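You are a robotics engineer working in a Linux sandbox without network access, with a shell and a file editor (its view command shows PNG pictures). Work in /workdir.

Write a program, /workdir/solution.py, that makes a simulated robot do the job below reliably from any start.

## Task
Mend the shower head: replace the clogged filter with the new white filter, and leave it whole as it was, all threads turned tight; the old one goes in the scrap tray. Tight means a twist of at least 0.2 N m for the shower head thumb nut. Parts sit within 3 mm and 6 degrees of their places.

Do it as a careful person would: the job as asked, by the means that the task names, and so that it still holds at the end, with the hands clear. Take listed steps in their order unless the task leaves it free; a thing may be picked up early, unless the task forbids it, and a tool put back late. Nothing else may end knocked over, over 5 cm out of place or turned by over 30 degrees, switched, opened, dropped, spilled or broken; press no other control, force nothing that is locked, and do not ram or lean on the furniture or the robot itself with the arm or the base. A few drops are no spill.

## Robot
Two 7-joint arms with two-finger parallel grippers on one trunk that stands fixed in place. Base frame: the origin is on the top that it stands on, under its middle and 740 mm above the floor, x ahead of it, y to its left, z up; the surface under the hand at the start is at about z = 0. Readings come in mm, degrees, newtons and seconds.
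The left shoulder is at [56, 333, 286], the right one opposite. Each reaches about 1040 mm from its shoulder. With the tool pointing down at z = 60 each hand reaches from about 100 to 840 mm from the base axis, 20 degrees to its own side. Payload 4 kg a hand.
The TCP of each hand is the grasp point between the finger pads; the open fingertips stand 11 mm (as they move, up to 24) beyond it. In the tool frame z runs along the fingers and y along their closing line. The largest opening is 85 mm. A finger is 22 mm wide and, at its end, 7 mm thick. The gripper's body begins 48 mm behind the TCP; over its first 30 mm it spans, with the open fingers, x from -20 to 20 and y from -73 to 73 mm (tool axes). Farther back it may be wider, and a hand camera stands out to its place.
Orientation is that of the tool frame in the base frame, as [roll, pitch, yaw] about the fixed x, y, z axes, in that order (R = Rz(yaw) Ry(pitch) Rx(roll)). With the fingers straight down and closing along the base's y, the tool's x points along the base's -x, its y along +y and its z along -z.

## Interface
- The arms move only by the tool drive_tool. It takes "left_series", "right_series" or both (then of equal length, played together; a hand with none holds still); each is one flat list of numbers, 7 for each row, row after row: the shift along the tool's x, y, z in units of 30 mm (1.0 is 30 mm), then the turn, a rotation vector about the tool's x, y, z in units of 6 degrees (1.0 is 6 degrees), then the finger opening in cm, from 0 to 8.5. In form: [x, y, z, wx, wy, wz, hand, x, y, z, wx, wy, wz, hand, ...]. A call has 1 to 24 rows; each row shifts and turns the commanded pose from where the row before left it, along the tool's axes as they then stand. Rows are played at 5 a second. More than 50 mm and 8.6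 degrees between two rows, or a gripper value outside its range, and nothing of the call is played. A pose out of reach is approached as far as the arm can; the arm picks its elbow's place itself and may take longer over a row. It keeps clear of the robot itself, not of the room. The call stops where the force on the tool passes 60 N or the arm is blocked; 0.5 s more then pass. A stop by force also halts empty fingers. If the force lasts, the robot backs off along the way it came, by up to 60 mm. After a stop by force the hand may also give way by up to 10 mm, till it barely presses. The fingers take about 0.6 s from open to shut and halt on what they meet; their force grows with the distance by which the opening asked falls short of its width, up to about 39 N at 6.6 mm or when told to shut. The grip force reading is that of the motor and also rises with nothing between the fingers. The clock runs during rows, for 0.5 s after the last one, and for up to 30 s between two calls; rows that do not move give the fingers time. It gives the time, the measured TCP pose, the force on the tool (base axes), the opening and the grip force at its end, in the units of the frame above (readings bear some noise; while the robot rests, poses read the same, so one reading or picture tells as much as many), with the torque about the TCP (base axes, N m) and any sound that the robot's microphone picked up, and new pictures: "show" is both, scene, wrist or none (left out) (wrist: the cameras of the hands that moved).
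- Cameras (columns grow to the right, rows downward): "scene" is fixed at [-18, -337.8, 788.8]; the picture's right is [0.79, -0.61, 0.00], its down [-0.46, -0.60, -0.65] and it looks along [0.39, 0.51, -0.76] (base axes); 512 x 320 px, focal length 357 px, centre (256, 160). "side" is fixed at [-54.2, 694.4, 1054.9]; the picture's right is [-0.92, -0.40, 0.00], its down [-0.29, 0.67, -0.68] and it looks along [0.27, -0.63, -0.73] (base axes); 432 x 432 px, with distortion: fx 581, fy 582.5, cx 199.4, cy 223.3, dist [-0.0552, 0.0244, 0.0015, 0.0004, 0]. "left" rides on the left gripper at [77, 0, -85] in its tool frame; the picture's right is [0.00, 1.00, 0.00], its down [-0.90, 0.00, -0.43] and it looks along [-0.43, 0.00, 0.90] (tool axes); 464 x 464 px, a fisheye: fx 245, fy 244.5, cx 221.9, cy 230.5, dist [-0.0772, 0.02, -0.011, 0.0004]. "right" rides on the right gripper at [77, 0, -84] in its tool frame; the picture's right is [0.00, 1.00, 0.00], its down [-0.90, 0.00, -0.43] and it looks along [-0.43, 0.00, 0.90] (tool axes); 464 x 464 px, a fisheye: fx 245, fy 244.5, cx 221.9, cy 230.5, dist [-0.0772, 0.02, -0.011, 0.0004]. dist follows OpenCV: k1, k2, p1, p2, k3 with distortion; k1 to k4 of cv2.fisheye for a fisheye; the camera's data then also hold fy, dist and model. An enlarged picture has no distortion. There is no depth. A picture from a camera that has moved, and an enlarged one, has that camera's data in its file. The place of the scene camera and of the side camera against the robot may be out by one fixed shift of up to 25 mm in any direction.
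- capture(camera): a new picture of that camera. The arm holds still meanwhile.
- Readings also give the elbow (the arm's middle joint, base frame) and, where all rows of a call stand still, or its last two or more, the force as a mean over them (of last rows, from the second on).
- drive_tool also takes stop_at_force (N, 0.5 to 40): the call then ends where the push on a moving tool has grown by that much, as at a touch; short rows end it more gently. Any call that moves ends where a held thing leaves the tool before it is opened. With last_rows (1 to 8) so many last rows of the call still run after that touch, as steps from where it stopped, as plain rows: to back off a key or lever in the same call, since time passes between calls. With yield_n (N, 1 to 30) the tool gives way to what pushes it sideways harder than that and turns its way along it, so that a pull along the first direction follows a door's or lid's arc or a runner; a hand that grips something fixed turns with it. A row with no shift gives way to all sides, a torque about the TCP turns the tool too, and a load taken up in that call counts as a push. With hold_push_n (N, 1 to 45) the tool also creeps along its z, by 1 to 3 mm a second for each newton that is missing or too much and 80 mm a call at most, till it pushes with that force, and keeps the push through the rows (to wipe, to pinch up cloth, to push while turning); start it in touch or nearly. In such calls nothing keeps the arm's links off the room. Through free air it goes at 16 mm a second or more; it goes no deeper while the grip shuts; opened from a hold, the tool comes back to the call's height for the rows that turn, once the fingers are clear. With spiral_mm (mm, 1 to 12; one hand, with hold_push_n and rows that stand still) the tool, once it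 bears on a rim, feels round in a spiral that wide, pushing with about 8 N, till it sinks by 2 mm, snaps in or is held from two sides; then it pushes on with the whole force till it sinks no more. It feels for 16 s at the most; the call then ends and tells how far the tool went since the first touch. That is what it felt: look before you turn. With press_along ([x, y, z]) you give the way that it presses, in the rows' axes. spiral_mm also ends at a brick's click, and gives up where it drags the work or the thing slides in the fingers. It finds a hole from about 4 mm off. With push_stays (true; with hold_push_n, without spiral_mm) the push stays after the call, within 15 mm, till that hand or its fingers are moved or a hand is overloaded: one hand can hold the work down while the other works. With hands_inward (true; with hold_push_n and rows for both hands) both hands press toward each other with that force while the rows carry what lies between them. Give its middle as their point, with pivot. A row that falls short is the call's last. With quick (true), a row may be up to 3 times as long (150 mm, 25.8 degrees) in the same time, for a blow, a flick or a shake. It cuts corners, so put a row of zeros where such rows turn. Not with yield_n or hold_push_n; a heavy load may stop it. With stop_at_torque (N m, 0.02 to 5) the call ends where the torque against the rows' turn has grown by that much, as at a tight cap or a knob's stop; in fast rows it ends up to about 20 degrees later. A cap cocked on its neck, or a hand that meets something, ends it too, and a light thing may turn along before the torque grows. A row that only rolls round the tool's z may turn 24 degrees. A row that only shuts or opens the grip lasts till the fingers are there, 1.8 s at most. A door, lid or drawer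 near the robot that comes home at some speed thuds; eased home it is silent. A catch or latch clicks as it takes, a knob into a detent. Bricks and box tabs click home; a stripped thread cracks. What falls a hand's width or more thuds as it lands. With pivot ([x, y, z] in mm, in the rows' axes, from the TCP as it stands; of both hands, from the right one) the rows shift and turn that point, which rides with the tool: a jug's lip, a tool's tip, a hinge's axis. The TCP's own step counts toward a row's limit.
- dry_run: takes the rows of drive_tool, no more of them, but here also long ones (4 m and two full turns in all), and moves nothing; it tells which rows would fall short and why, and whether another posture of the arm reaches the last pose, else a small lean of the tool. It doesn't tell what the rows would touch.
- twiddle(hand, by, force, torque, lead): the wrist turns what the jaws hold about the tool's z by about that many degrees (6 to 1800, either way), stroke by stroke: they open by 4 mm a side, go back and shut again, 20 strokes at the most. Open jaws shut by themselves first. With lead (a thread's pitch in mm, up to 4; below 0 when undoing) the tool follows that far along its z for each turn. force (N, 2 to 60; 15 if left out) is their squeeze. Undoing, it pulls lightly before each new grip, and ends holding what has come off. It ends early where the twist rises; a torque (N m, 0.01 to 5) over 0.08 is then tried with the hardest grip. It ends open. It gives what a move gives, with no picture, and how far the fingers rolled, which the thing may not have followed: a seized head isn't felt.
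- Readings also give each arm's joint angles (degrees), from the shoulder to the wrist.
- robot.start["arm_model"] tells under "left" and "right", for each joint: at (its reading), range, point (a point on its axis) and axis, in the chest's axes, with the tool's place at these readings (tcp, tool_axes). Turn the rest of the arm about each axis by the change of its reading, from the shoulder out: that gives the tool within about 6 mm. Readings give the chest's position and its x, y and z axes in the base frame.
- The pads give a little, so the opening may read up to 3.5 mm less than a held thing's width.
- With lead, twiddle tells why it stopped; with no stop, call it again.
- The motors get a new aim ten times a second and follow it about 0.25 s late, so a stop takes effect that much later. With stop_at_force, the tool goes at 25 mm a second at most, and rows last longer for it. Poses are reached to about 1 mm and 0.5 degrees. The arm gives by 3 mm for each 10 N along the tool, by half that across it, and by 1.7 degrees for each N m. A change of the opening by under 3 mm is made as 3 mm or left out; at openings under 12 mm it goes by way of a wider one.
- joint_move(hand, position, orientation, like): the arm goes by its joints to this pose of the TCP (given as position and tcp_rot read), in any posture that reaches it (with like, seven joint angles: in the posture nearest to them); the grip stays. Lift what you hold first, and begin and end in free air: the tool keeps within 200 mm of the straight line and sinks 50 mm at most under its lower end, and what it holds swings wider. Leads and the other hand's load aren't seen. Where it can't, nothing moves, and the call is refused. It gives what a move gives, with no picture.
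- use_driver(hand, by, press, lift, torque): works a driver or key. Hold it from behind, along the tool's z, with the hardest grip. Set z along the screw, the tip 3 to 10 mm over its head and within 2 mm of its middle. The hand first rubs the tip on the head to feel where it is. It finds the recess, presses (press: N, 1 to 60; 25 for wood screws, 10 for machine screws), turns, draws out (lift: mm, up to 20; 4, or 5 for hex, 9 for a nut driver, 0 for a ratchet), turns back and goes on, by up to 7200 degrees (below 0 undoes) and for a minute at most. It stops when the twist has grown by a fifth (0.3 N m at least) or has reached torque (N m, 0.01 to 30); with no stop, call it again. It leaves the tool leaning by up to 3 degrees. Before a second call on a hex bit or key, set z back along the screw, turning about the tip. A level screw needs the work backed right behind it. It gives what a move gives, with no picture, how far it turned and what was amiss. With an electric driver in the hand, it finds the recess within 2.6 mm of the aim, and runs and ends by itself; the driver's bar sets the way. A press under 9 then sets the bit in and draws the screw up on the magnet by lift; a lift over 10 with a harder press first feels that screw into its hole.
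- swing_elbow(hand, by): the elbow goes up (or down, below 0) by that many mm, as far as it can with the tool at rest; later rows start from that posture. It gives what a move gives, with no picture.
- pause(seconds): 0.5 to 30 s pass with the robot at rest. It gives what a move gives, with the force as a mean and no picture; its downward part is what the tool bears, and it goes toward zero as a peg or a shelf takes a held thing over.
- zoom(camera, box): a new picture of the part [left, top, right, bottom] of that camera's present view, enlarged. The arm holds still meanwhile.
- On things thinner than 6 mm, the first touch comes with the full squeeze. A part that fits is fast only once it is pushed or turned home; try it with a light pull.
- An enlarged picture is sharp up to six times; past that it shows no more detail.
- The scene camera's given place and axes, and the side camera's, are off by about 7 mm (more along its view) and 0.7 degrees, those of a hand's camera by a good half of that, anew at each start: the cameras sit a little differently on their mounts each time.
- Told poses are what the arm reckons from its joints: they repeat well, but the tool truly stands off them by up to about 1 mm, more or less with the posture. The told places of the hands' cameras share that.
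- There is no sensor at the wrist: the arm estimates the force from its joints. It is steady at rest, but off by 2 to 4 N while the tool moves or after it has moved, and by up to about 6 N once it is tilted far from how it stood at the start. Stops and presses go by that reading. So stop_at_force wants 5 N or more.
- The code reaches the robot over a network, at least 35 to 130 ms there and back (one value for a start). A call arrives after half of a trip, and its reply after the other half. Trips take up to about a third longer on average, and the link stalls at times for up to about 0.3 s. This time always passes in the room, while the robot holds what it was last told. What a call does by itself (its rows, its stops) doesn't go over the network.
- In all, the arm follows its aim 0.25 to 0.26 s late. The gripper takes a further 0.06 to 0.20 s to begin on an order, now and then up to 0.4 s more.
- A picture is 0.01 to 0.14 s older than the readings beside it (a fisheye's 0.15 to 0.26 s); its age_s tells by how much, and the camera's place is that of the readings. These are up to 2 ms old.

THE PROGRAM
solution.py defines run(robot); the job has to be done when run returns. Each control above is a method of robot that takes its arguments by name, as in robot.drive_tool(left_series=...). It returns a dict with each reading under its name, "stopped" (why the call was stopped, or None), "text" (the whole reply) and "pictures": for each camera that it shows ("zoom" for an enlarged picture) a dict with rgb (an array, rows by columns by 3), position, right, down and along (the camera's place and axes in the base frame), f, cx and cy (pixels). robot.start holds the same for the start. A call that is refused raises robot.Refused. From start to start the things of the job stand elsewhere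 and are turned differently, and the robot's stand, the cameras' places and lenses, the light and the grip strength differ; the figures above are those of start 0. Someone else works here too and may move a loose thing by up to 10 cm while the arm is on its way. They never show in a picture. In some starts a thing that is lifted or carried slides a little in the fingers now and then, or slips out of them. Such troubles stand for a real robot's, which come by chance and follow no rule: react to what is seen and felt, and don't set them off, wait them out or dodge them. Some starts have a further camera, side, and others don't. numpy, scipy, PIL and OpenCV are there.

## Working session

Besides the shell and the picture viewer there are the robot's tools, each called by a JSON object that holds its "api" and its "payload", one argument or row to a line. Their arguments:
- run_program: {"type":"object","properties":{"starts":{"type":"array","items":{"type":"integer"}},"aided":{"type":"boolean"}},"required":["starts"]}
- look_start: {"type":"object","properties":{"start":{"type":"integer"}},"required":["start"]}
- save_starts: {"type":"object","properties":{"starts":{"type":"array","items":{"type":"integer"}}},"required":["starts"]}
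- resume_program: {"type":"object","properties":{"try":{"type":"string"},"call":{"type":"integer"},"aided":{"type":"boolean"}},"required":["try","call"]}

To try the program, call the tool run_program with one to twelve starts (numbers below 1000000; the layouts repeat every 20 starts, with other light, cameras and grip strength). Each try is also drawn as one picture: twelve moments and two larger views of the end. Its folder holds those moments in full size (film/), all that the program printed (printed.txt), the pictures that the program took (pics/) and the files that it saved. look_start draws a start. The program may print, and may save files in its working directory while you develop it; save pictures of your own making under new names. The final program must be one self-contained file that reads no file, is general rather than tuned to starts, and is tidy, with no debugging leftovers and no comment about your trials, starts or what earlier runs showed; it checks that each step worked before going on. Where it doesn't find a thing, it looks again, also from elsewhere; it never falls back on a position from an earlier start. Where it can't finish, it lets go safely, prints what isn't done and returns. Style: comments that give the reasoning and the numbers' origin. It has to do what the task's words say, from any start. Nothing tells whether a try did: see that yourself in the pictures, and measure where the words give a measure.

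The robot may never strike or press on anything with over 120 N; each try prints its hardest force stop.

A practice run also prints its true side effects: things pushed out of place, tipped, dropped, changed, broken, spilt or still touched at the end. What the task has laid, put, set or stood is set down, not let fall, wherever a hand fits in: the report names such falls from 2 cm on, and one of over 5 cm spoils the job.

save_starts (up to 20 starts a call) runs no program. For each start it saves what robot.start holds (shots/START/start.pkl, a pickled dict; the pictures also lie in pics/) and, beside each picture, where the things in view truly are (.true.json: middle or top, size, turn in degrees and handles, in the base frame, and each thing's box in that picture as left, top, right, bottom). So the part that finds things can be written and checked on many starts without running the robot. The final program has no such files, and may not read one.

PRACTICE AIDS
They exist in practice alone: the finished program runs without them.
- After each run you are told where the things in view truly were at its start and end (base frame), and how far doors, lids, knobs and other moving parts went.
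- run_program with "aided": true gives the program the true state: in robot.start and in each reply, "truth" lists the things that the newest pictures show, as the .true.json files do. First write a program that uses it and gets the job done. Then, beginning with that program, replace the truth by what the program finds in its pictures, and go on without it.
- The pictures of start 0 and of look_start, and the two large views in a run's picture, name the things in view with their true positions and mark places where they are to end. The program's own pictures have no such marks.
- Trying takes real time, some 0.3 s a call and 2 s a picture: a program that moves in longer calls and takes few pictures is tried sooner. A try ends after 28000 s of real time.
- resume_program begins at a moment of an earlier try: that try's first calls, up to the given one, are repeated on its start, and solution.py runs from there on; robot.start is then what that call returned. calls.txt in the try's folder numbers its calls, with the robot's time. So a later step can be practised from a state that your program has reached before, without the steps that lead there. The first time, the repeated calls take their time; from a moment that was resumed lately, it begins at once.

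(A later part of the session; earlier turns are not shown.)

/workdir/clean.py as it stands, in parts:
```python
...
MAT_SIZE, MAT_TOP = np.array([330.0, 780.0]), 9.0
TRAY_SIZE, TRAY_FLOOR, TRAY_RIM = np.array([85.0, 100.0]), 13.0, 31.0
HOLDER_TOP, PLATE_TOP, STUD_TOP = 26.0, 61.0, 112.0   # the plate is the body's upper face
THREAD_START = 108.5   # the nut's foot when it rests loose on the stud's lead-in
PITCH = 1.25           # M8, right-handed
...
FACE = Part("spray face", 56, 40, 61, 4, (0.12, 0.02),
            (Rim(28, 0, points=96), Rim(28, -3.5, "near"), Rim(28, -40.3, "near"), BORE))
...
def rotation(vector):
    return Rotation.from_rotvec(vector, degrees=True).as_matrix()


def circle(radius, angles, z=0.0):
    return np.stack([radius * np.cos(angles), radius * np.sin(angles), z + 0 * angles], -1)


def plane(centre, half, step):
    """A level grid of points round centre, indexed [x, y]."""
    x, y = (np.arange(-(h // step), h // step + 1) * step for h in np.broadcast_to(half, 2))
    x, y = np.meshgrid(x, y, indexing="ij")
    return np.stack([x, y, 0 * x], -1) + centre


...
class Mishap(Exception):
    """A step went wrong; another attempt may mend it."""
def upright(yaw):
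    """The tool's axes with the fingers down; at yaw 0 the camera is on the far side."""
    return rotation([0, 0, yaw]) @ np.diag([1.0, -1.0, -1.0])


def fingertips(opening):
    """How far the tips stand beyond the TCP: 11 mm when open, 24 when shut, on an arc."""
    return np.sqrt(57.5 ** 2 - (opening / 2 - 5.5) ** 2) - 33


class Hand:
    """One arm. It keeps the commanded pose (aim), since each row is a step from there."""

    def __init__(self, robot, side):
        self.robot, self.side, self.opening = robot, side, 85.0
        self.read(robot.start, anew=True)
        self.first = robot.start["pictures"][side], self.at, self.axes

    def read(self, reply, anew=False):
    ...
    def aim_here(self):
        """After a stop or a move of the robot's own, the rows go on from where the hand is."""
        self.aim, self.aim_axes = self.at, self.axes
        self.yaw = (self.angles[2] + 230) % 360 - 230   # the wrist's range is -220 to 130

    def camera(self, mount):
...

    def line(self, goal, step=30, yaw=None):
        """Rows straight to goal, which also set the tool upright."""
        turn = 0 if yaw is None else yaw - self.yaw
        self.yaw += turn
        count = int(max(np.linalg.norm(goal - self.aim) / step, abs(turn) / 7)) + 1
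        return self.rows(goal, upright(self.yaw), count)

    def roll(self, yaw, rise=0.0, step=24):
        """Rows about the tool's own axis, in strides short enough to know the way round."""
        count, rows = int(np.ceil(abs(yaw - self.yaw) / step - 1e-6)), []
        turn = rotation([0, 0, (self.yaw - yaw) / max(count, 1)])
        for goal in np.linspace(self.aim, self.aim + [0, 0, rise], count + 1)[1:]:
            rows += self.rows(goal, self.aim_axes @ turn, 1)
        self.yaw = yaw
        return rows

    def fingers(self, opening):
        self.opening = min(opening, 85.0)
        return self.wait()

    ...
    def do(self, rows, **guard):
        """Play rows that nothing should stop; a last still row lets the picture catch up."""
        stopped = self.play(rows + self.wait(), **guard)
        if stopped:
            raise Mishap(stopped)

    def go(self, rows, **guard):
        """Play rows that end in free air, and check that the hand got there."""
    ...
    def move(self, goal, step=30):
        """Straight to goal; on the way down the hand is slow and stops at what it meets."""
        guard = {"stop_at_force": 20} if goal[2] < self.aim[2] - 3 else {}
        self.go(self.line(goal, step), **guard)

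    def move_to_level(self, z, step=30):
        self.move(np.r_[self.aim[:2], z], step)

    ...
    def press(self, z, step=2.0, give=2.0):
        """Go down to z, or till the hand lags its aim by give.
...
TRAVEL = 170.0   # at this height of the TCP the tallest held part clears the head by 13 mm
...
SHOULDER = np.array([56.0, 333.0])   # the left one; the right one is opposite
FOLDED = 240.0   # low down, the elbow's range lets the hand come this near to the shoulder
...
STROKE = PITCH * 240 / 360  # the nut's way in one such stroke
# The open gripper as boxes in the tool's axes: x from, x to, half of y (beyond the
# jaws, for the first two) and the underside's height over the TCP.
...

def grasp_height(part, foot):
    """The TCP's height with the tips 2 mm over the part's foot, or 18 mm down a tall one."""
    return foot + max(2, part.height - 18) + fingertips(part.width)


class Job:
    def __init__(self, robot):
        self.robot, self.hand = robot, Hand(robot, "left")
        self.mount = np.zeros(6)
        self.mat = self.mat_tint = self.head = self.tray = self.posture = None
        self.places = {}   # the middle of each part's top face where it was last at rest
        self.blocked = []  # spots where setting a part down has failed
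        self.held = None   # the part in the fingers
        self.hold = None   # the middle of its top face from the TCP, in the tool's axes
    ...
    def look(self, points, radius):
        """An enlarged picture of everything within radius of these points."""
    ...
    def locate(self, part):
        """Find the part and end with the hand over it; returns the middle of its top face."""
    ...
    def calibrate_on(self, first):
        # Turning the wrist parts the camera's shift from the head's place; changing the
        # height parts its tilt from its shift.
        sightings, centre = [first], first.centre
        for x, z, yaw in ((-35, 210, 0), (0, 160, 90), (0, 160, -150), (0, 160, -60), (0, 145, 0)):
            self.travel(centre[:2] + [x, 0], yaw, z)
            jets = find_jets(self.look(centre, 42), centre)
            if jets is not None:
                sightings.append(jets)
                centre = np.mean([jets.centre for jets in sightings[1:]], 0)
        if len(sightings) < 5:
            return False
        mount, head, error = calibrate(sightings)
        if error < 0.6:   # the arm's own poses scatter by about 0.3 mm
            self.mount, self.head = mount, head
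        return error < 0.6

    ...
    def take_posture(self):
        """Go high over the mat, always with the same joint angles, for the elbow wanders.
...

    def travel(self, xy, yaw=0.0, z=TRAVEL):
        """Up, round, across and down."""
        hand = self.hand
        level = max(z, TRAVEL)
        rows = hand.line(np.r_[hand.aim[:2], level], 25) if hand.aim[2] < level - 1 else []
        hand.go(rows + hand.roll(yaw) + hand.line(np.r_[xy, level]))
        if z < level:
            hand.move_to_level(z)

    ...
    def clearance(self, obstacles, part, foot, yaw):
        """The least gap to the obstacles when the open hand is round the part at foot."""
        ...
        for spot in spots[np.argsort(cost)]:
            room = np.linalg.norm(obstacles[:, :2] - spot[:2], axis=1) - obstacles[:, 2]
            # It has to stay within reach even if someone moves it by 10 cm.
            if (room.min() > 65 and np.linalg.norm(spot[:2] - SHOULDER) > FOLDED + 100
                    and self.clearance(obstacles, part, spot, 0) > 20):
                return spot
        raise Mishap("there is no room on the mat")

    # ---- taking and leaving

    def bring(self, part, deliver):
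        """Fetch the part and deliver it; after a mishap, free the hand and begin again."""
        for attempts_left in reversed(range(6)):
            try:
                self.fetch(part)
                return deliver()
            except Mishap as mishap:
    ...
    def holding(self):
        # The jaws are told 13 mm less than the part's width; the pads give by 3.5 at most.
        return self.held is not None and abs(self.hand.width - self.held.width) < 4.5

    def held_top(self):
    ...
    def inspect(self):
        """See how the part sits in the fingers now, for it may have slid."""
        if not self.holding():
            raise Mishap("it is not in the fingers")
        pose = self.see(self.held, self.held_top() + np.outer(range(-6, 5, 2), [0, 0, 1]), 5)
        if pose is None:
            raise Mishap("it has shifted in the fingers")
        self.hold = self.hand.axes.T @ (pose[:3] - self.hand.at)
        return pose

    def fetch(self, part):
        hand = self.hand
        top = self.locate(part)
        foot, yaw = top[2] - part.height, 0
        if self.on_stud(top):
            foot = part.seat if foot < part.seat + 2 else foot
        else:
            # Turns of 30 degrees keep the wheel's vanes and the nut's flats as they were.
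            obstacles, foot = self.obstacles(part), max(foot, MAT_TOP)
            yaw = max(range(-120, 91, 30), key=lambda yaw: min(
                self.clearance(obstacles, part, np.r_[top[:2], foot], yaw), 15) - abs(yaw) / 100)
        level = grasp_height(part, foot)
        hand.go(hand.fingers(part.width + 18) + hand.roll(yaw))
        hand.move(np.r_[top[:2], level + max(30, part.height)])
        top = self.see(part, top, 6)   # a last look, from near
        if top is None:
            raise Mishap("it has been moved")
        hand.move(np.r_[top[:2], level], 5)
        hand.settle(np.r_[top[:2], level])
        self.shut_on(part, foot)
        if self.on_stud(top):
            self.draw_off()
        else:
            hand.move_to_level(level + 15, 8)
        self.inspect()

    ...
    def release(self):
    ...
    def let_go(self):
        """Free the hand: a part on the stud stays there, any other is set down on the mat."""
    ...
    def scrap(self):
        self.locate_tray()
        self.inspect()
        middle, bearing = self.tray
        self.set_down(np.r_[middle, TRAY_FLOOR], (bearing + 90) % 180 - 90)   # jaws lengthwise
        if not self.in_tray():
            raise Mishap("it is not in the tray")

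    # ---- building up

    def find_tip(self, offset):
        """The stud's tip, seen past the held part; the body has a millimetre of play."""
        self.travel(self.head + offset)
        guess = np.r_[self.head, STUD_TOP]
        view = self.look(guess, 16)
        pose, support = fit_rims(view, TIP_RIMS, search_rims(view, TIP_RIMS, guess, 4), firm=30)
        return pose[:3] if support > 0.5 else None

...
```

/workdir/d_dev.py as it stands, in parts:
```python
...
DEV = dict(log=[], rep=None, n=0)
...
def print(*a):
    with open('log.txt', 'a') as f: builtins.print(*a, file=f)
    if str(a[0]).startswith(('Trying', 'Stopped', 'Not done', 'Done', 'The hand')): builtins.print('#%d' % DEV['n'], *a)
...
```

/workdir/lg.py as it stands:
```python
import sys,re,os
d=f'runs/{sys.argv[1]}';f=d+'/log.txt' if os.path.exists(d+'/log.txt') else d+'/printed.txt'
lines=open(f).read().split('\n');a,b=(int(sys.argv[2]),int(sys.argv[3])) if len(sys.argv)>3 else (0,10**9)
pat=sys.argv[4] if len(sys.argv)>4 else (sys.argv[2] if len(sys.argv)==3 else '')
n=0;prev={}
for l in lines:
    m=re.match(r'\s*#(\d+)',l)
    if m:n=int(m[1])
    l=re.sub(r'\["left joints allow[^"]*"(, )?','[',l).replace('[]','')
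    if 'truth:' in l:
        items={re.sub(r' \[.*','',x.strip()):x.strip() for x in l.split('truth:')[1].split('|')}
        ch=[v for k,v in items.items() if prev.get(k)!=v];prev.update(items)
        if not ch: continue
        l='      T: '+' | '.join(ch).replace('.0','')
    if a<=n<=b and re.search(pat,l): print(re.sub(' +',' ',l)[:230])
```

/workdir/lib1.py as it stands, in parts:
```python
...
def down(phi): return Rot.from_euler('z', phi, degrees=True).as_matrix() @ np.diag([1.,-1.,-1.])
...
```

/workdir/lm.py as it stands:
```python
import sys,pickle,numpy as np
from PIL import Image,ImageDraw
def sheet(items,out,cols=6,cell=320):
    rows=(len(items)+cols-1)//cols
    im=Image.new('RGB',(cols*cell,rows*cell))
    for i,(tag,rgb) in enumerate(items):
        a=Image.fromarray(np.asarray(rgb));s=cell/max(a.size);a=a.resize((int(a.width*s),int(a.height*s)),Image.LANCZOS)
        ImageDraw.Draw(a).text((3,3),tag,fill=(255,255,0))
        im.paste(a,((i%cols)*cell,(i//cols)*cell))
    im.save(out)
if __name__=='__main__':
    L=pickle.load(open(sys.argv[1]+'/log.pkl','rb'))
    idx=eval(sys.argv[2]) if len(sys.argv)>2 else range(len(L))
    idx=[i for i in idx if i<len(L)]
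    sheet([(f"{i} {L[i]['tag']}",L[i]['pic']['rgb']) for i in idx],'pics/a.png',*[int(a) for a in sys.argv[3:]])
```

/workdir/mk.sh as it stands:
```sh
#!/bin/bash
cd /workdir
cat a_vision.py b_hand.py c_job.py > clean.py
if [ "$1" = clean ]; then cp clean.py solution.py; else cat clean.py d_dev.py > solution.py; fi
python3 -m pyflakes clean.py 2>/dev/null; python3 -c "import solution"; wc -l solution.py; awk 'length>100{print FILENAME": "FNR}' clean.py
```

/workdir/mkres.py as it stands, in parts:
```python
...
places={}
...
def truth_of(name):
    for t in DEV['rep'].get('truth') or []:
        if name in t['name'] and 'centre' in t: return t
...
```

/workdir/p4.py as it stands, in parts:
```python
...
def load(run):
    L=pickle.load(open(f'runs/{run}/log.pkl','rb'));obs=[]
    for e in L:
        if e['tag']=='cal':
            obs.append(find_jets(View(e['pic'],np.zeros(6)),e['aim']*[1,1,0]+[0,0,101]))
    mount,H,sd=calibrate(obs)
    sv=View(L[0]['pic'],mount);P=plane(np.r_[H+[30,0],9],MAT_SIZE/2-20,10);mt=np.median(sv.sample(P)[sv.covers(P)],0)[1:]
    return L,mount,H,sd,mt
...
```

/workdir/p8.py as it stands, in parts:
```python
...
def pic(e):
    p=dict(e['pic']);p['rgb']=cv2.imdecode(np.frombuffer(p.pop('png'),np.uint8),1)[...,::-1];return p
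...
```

View /workdir/pics/a.png

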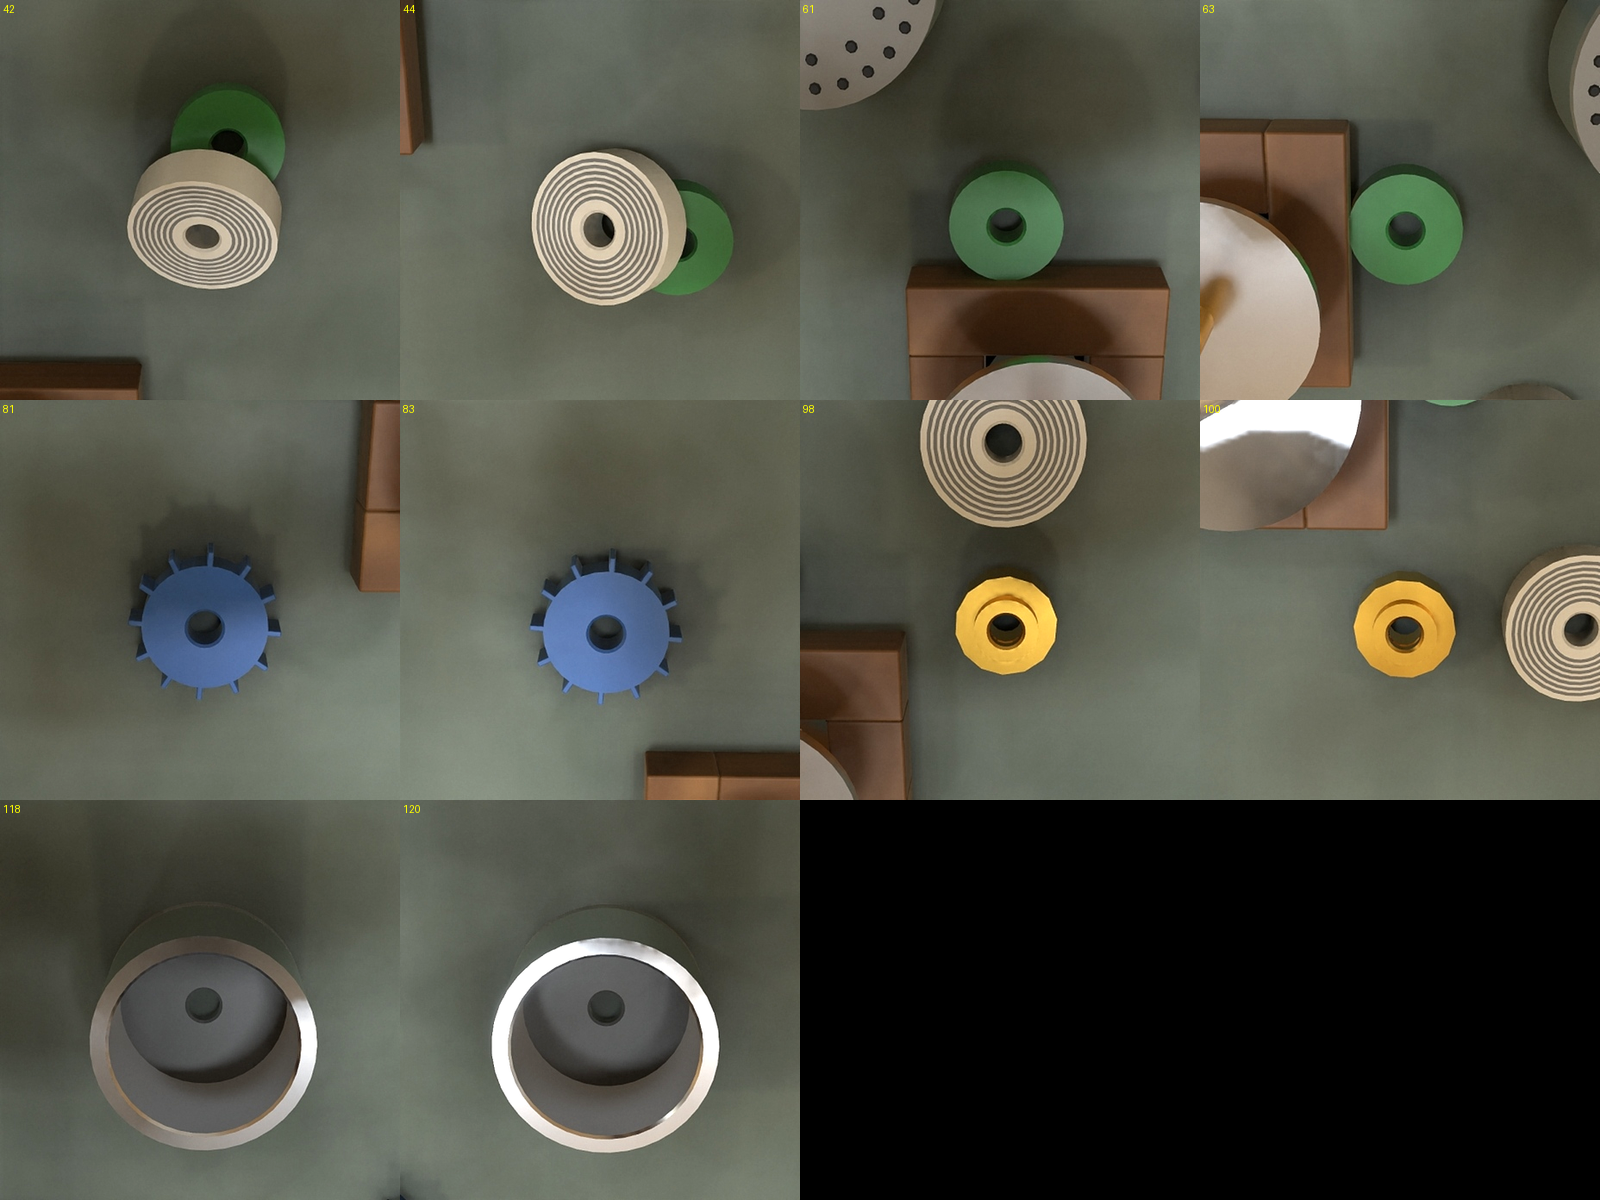

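```bash
cd /workdir && python3 - <<'EOF'
import pickle
s=pickle.load(open('shots/0/start.pkl','rb'))
m=s['arm_model']['left']
print(m if not isinstance(m,dict) else {k:v for k,v in m.items()})
EOF
grep -n "upright(" *.py | grep -v "^old\|^clean\|^solution" | head -20
```

```text
{'at': [-53.03, 31.44, -87.68, 89.08, 31.47, 89.48, 145.45], 'range': [[-175.0, 175.0], [-126.0, 126.0], [-175.0, 175.0], [2.0, 145.0], [-175.0, 175.0], [-117.0, 117.0], [-175.0, 175.0]], 'point': [[60.0, 330.0, -128.3], [55.7, 333.2, 0.0], [116.6, 424.7, 179.5], [179.5, 507.9, 362.3], [348.2, 385.3, 364.1], [435.4, 325.2, 363.3], [435.6, 325.0, 195.9]], 'axis': [[0.0, 0.0, -1.0], [-0.7989, 0.6014, 0.0], [0.3137, 0.4167, 0.8532], [0.4804, 0.7054, -0.5212], [0.824, -0.5666, -0.0075], [0.5666, 0.824, 0.001], [0.0019, -0.0001, -1.0]], 'slides': [False, False, False, False, False, False, False], 'tcp': [435.9, 325.0, 53.8], 'tool_axes': [[-1.0, -0.0006, -0.0019], [-0.0006, 1.0, -0.0001], [0.0019, -0.0001, -1.0]]}
b_hand.py:8:def upright(yaw):
b_hand.py:62:        return self.rows(goal, upright(self.yaw), count)
c_job.py:354:        self.travel(spot[:2] - (upright(yaw) @ self.hold)[:2], yaw)
```

```bash
cd /workdir && python3 - <<'EOF'
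def sub(s,a,b):
    assert s.count(a)==1,(s.count(a),a); return s.replace(a,b)
s=open('b_hand.py').read()
a=s.index('def upright(yaw):');b=s.index('def fingertips(')
s=s[:a]+'''def tool_axes(yaw, pitch=0.0):
    """At 0 the fingers point down, with the camera on the far side; pitch raises that side."""
    return rotation([0, 0, yaw]) @ rotation([0, -pitch, 0]) @ np.diag([1.0, -1.0, -1.0])


def in_range(yaw):
    """The same yaw within the left wrist's range, which is about -220 to 130."""
    return (yaw + 225) % 360 - 225


'''+s[b:]
s=sub(s,'''class Hand:''','''def clearance(obstacles, tcp, axes, width):
    """The least gap between the obstacles' points and the hand, opened round that width."""
    jaw = width / 2 + 9
    boxes = np.array([[[-11, 0, 0], [11, jaw + 12, fingertips(width)]],   # the fingers
                      [[-20, 0, -48], [20, jaw + 28, 0]],                 # their links
                      [[-20, 0, -78], [20, 73, -48]],                     # the body
                      [[-45, 0, -320], [45, 50, -78]],                    # the wrist
                      [[0, 0, -120], [105, 30, -60]]])                    # the camera
    points = (obstacles - tcp) @ axes
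    points[:, 1] = abs(points[:, 1])
    return np.linalg.norm(points - np.clip(points, boxes[:, :1], boxes[:, 1:]), axis=-1).min()


class Hand:''')
s=sub(s,"        self.yaw = (self.angles[2] + 230) % 360 - 230   # the wrist's range is -220 to 130\n",
"        self.yaw, self.pitch = in_range(self.angles[2]), -10 * round(self.angles[1] / 10)\n")
a=s.index('    def line(self');b=s.index('    def roll(self')
s=s[:a]+'''    def line(self, goal, step=30, yaw=None, pitch=None):
        """Rows straight to goal, which also take out any stray lean of the tool."""
        self.yaw = self.yaw if yaw is None else yaw
        self.pitch = self.pitch if pitch is None else pitch
        axes = tool_axes(self.yaw, self.pitch)
        turn = np.degrees(Rotation.from_matrix(self.aim_axes.T @ axes).magnitude())
        return self.rows(goal, axes, int(max(np.linalg.norm(goal - self.aim) / step, turn / 7)) + 1)

'''+s[b:]
open('b_hand.py','w').write(s)

s=open('c_job.py').read()
a=s.index('# The open gripper as boxes');b=s.index('def grasp_height')
s=s[:a]+'''# Yaw and pitch in which a toppled part is taken and left: a quarter turn apart, and as far
# as the camera and the wrist can dip toward the mat.
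TIPPING = (-90.0, -30.0), (-90.0, 60.0)


'''+s[b:]
s=sub(s,'''class Job:''','''def pinch_place(centre, width, axes):
    """The TCP's place with the fingers' ends, at their lower corner, 9 mm under centre."""
    end = axes @ [-16 * axes[2, 0], 0, fingertips(width)]
    return np.r_[centre[:2], max(centre[2] - 9, MAT_TOP + 3)] - end


def column(xy, radius, top):
    """Points on an upright cylinder's side."""
    angles = np.linspace(0, 2 * np.pi, int(radius) + 4, endpoint=False)
    return np.concatenate([circle(radius, angles, z) + [*xy, 0] for z in np.arange(top, 0, -10)])


class Job:''')
a=s.index('    def travel(self');b=s.index('    # ---- taking and leaving')
s=s[:a]+'''    def travel(self, xy, yaw=0.0, pitch=0.0, z=TRAVEL):
        """Up, round, across and down."""
        hand = self.hand
        level = max(z, TRAVEL)
        rows = hand.line(np.r_[hand.aim[:2], level], 25) if hand.aim[2] < level - 1 else []
        if hand.pitch and yaw != hand.yaw:
            rows += hand.line(hand.aim, pitch=0)
        hand.go(rows + hand.roll(yaw) + hand.line(np.r_[xy, level], pitch=pitch))
        if z < level:
            hand.move_to_level(z)

    def obstacles(self, but):
        """Points on all that stands about."""
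        holder = plane(np.r_[self.head, HOLDER_TOP], HOLDER_WIDTH / 2, 5)
        things = [column(self.head, FACE.width / 2, PLATE_TOP), column(self.head, 4, STUD_TOP)]
        things += [column(top[:2], part.width / 2, top[2])
                   for part, top in self.places.items() if part is not but]
        things += [column(spot[:2], 10, MAT_TOP) for spot in self.blocked]
        middle, bearing = self.tray
        grid = plane([0, 0, 0], 10, 1)
        rim = grid[abs(grid).max(-1) == 10] * [*TRAY_SIZE / 20, 0] @ rotation([0, 0, bearing]).T
        # The leaflet leans back by 36 degrees from just behind the mat's far edge.
        leaflet = plane([0, 0, 0], (130, 240), 10) @ rotation([0, 54, 0])
        things += [holder, rim + [*middle, TRAY_RIM],
                   leaflet + self.mat + [MAT_SIZE[0] / 2 + 76, 0, 96]]
        return np.concatenate([points.reshape(-1, 3) for points in things])

    def free_spot(self, part, stances=((0, 0),)):
        """The spot on the mat nearest to the head with room for the hand at each yaw and pitch."""
        obstacles = self.obstacles(part)
        spots = plane(self.mat, MAT_SIZE / 2 - 50, 10).reshape(-1, 3)
        # The half of the mat without the tray comes first.
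        side = np.sign(self.head[1] - self.tray[0][1])
        cost = np.linalg.norm(spots[:, :2] - self.head - [40, 100 * side], axis=1)
        for spot in spots[np.argsort(cost)]:
            room = np.linalg.norm(obstacles[:, :2] - spot[:2], axis=1).min()
            # It has to stay within reach even if someone moves it by 10 cm.
            if room > 65 and np.linalg.norm(spot[:2] - SHOULDER) > FOLDED + 100 and all(
                    clearance(obstacles, pinch_place(spot, part.width, axes), axes, part.width) > 15
                    for axes in itertools.starmap(tool_axes, stances)):
                return spot
        raise Mishap("there is no room on the mat")

'''+s[b:]
s=sub(s,"self.travel(centre[:2] + [x, 0], yaw, z)","self.travel(centre[:2] + [x, 0], yaw, z=z)")
s=sub(s,'''        # The jaws are told 13 mm less than the part's width; the pads give by 3.5 at most.
        return self.held is not None and abs(self.hand.width - self.held.width) < 4.5
''','''        """The jaws are told 13 mm less than a part's width, so it keeps them well open."""
        return self.held is not None and self.hand.width > self.hand.opening + 6
''')
s=sub(s,'''            yaw = max(range(-120, 91, 30), key=lambda yaw: min(
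                self.clearance(obstacles, part, np.r_[top[:2], foot], yaw), 15) - abs(yaw) / 100)
''','''            tcp = np.r_[top[:2], grasp_height(part, foot)]
            yaw = max(range(-120, 91, 30), key=lambda yaw: min(
                clearance(obstacles, tcp, tool_axes(yaw), part.width), 15) - abs(yaw) / 100)
''')
s=sub(s,'''        if not self.holding():
            raise Mishap("the fingers did not close on it")
''','''        if abs(hand.width - part.width) > 4.5:   # the pads give by 3.5 mm at most
            raise Mishap("the fingers did not close on it")
''')
s=sub(s,"(upright(yaw) @ self.hold)","(tool_axes(yaw) @ self.hold)")
s=sub(s,"    # ---- building up\n",'''    # ---- standing a fallen part up

    def shift(self, part, centre, width, take, leave, spot):
        """Pinch a part across that width and lay it at spot; take and leave are yaw and pitch."""
        hand = self.hand
        tcp = pinch_place(centre, width, tool_axes(*take))
        self.travel(tcp[:2], *take)
        hand.do(hand.fingers(width + 18))
        hand.move(tcp)
        hand.do(hand.fingers(max(width - 13, 0)))
        within = hand.axes.T @ (centre - hand.at)
        self.held, self.hold = part, within - [0, 0, part.height / 2]
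        if not self.holding():
            raise Mishap("the fingers did not close on it")
        goal = spot - tool_axes(*leave) @ within
        self.travel(goal[:2], *leave)
        # Whether the part or a finger comes down first, it is within this reach of the centre.
        hand.move_to_level(goal[2] + np.hypot(part.width, part.height) / 2 + 8)
        hand.press(goal[2] + part.height / 2 - 2, step=3)
        self.release()
        self.places[part] = spot + [0, 0, part.height]

    # ---- building up
''')
open('c_job.py','w').write(s)
s=open('a_vision.py').read()
s=sub(s,"HOLDER_TOP, PLATE_TOP, STUD_TOP = 26.0, 61.0, 112.0   # the plate is the body's upper face\n",
"HOLDER_WIDTH, HOLDER_TOP = 70.0, 26.0\nPLATE_TOP, STUD_TOP = 61.0, 112.0   # the plate is the body's upper face\n")
open('a_vision.py','w').write(s)
EOF
./mk.sh && python3 mock.py && python3 - <<'EOF'
from clean import *
l=plane([0, 0, 0], (130, 240), 10) @ rotation([0, 54, 0]) + [165+76,0,96+9]
print(l[0,0],l[-1,-1])
EOF
```

```text
1122 solution.py
Done: the white filter is in, the nut is tight and the clogged filter is in the tray.
0 [330. 110.] t 604 calls 305 pics 95 [array([ 50., 110.]), array([100.,  40.]), array([120., 150.]), array([ 70., 220.])] {'clogged filter': np.float64(25.0), 'white filter': np.float64(73.0), 'flow limiter': np.float64(84.0), 'swirl wheel': np.float64(95.0), 'spray face': np.float64(101.0), 'thumb nut': np.float64(115.0)}
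Done: the white filter is in, the nut is tight and the clogged filter is in the tray.
1 [330. 210.] t 603 calls 305 pics 95 [array([ 75., 100.]), array([ 65., 200.]), array([115.,  30.]), array([105., -60.])] 
Done: the white filter is in, the nut is tight and the clogged filter is in the tray.
5 [280. 160.] t 607 calls 305 pics 95 [array([110., 100.]), array([110.,   0.]), array([120., 180.]), array([110., 270.])] 
Done: the white filter is in, the nut is tight and the clogged filter is in the tray.
9 [280. 110.] t 604 calls 305 pics 95 [array([90., 90.]), array([120., 180.]), array([110.,  10.]), array([ 90., -80.])] 
Done: the white filter is in, the nut is tight and the clogged filter is in the tray.
19 [330. 260.] t 607 calls 305 pics 95 [array([ 70., 105.]), array([120.,  35.]), array([ 50., 185.]), array([120., 235.])] 
Done: the white filter is in, the nut is tight and the clogged filter is in the tray.
3 [330. 160.] t 605 calls 305 pics 95 [array([65., 95.]), array([115., 165.]), array([105.,  25.]), array([ 65., 255.])] 
[ 1.64587917e+02 -2.40000000e+02 -1.72209269e-01] [317.4120828  240.         210.17220927]
```

```bash
cd /workdir && cat > e_tip.py <<'EOF'
def shots(job, part, c):
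    job.travel(c[:2]); job.look(c, 120); t = truth_of(part.name)
    c = np.array(t['centre'], float); job.look(c, 45)
    job.travel(c[:2], -90); job.look(c, 45)
    builtins.print('#%d' % DEV['n'], part.name, c, t['foot_top_z'], 'tilt', t['tilt'], 'yaw', t['yaw'])
    job.places[part] = np.r_[c[:2], t['foot_top_z'][1]]
    return c
def body(job, names, turns=4):
    for part in [globals()[n] for n in names]:
        c = job.locate(part) - [0, 0, part.height / 2]
        spot = job.free_spot(part, TIPPING); builtins.print('spot', spot)
        job.shift(part, c, part.width, (0, 0), (-90, 0), spot)
        c = spot + [0, 0, part.height / 2]
        try:
            for k in range(turns):
                job.shift(part, c, part.width, *TIPPING, spot)
                c = shots(job, part, spot + [0, 0, 15])
        except Mishap as m:
            builtins.print('mishap', m); job.let_go(); job.take_posture()
EOF
python3 mkres.py 013_start20 200 e_tip.py "names=['FACE','NUT','NEW']"
```

```text
1122 solution.py
```

{"api": "resume_program", "payload": {
  "try": "013_start20",
  "call": 200,
  "aided": true
}}

```text
start 20: the program ran to its end; ended at 867 s after 278 calls; force stops 0; side effects: none; picture: runs/015_start20/film.png
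truly, at the start (base frame, mm): white filter middle [459.0, -40.0, 15.0], turned -8.0 degrees; spray face middle [330.0, 110.0, 81.0], turned -90.0 degrees; shower head thumb nut middle [330.0, 110.0, 108.0], turned -90.0 degrees; scrap tray top [310.0, -170.0, 13.0], turned -90.0 degrees; shower head body middle [330.0, 110.0, 61.0], turned -90.0 degrees; shower head leaflet middle [637.0, 110.0, 133.0], turned -90.0 degrees; shower head parts board middle [360.0, 110.0, 13.0], turned -90.0 degrees; scrap tray middle [310.0, -170.0, 20.0], turned -90.0 degrees
truly, at the end (base frame, mm): white filter middle [429.0, -31.0, 15.0], turned -108.0 degrees; flow limiter middle [431.0, 50.0, 15.0], turned -88.0 degrees; swirl wheel middle [401.0, 310.0, 15.0], turned -90.0 degrees; spray face middle [448.0, 380.0, 29.0], turned -139.0 degrees; shower head thumb nut middle [429.0, 190.0, 22.0], turned -180.0 degrees; clogged filter middle [312.0, -170.0, 19.0], turned -88.0 degrees; scrap tray top [310.0, -170.0, 13.0], turned -90.0 degrees; shower head body middle [330.0, 110.0, 61.0], turned -93.0 degrees; shower head parts board middle [360.0, 110.0, 13.0], turned -90.0 degrees; scrap tray middle [310.0, -170.0, 20.0], turned -90.0 degrees; shower head leaflet middle [637.0, 110.0, 133.0], turned -90.0 degrees
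spot [450. 380.   9.]
#38 spray face [452. 380.  37.] [6.0, 68.0] tilt 90 yaw 180.0
#61 spray face [449. 380.  29.] [9.0, 49.0] tilt 180 yaw 173.0
#81 spray face [431. 380.  37.] [-2.0, 76.0] tilt 90 yaw 180.0
#103 spray face [448. 380.  29.] [9.0, 49.0] tilt 0 yaw -139.0
spot [430. 190.   9.]
#136 thumb nut [433. 189.  22.] [4.0, 39.0] tilt 90 yaw 178.0
#153 thumb nut [428. 190.  16.] [9.0, 23.0] tilt 180 yaw 158.0
#170 thumb nut [430. 208.  16.] [9.0, 23.0] tilt 0 yaw -158.0
#186 thumb nut [429. 190.  22.] [4.0, 39.0] tilt 90 yaw -180.0
spot [430. -30.   9.]
#222 white filter [426. -30.  28.] [3.0, 53.0] tilt 90 yaw 180.0
#240 white filter [430. -29.  15.] [9.0, 21.0] tilt 180 yaw 108.0
#258 white filter [429. -30.  28.] [3.0, 53.0] tilt 90 yaw 180.0
#276 white filter [429. -31.  15.] [9.0, 21.0] tilt 0 yaw -108.0
```

```bash
cd /workdir && python3 lg.py 015_start20 14 38 | cut -c1-200; grep -c "out of reach" runs/015_start20/log.txt; cat > p16.py <<'EOF'
from p8 import *
from lm import sheet
L=pickle.load(open('runs/%s/log.pkl'%sys.argv[1],'rb'))
it=[(str(e['n']),np.clip(pic(e)['rgb']*1.15,0,255).astype(np.uint8)) for e in L if e['tag'][-2] in('body','shots') and e['tag'][-1]=='look']
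print(len(it));sheet([it[i] for i in eval(sys.argv[2])],'pics/a.png',6,280)
EOF
python3 p16.py 015_start20 "[0,1,2,6,7,8,12,13,14,15,16,17,24,25,26,27,28,29]"
```

```text
 #14 t351 shift>press at [451.0, 379.4, 43.1] aim [450.2 379.6 43.6] yaw -90 w 56.0 g 38 F [-2.2, 0.6, 0.7] Mz 0.13 
 #15 t352 shift>press at [450.5, 379.6, 40.5] aim [450.2 379.6 40.6] yaw -90 w 56.0 g 38 F [-1.5, -0.3, 0.3] Mz 0.08 
 #16 t353 shift>press at [451.0, 379.7, 38.8] aim [450.2 379.6 37.6] yaw -90 w 56.0 g 38 F [-2.6, 0.5, 3.9] Mz 0.11 
 #17 t354 shift>press at [451.4, 379.8, 38.8] aim [450.2 379.6 35.8] yaw -90 w 56.0 g 38 F [-4.1, 1.0, 8.8] Mz 0.08 
 #18 t355 shift>release at [451.3, 379.8, 38.7] aim [450.2 379.6 35.8] yaw -90 w 68.0 g 0 F [-2.9, 0.3, 0.3] Mz 0.06 
 #19 t358 shift>release at [450.3, 379.4, 170.2] aim [450.2 379.6 170. ] yaw -90 w 68.0 g 0 F [-2.7, 0.5, 0.6] Mz 0.16 
 #20 t359 shift>travel at [450.6, 377.3, 169.7] aim [450. 377. 170.] yaw -90 w 68.0 g 0 F [0.2, -0.9, 1.9] Mz -0.01 q [ 6 27 -12 109 40 61 48]
 #21 t361 body>shift at [450.6, 377.3, 169.6] aim [450.3 377.15 169.85] yaw -90 w 74.0 g 0 F [0.3, -0.9, 1.7] Mz 0.00 
 #22 t367 body>shift at [449.6, 377.5, 41.0] aim [450. 377. 41.2] yaw -90 w 74.0 g 0 F [-2.3, 0.5, 1.7] Mz -0.20 
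 #23 t368 body>shift at [449.8, 377.5, 41.3] aim [449.8 377.25 41.1 ] yaw -90 w 56.0 g 38 F [-2.1, 0.7, 1.0] Mz -0.13 
 #24 t373 shift>travel at [450.2, 392.8, 170.3] aim [449.8 392.3 170. ] yaw -90 w 56.0 g 38 F [-1.8, -0.3, 0.8] Mz 0.19 q [-62 55 -38 92 -21 75 130]
 #25 t378 body>shift at [450.1, 392.5, 53.7] aim [450. 392.6 53.9] yaw -90 w 56.0 g 38 F [-3.3, -0.8, 0.1] Mz 0.51 
 #26 t379 shift>press at [449.9, 392.4, 50.5] aim [450. 392.6 50.8] yaw -90 w 56.0 g 38 F [-3.5, -0.7, 0.3] Mz 0.60 
 #27 t380 shift>press at [449.8, 392.3, 47.6] aim [450. 392.6 47.8] yaw -90 w 56.0 g 38 F [-3.2, -1.2, -0.3] Mz 0.54 
 #28 t381 shift>press at [449.7, 392.3, 44.4] aim [450. 392.6 44.8] yaw -90 w 56.0 g 37 F [-4.1, -1.4, -0.3] Mz 0.64 
 #29 t382 shift>press at [449.8, 392.4, 42.0] aim [450. 392.6 41.8] yaw -90 w 56.0 g 38 F [-3.7, -0.6, -0.5] Mz 0.59 
 #30 t383 shift>press at [449.9, 392.3, 38.7] aim [450. 392.6 38.8] yaw -90 w 56.0 g 38 F [-3.1, -1.7, -0.2] Mz 0.43 
 #31 t384 shift>press at [449.9, 392.4, 37.9] aim [450. 392.6 35.8] yaw -90 w 56.0 g 38 F [-3.5, -0.9, 4.8] Mz 0.44 
 #32 t386 shift>release at [449.9, 392.4, 37.8] aim [450. 392.6 35.8] yaw -90 w 68.0 g 0 F [-2.9, -1.4, 0.2] Mz 0.44 
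 #33 t388 shift>release at [449.7, 392.7, 170.2] aim [450. 392.6 170. ] yaw -90 w 68.0 g 0 F [-0.8, -1.0, -0.3] Mz 0.07 
 #34 t392 shots>travel at [450.7, 379.2, 169.7] aim [450. 380. 170.] yaw 0 w 68.0 g 0 F [-1.2, 0.0, 0.6] Mz 0.18 q [ 26 25 45 109 -22 55 30]
 T: spray face [452, 380] z[6, 68] tilt90
 #37 t394 shots>travel at [452.2, 380.6, 169.6] aim [452. 380. 170.] yaw -90 w 68.0 g 0 F [-1.6, 0.3, 0.6] Mz 0.12 q [-26 23 -24 108 12 52 86]
0
36
```

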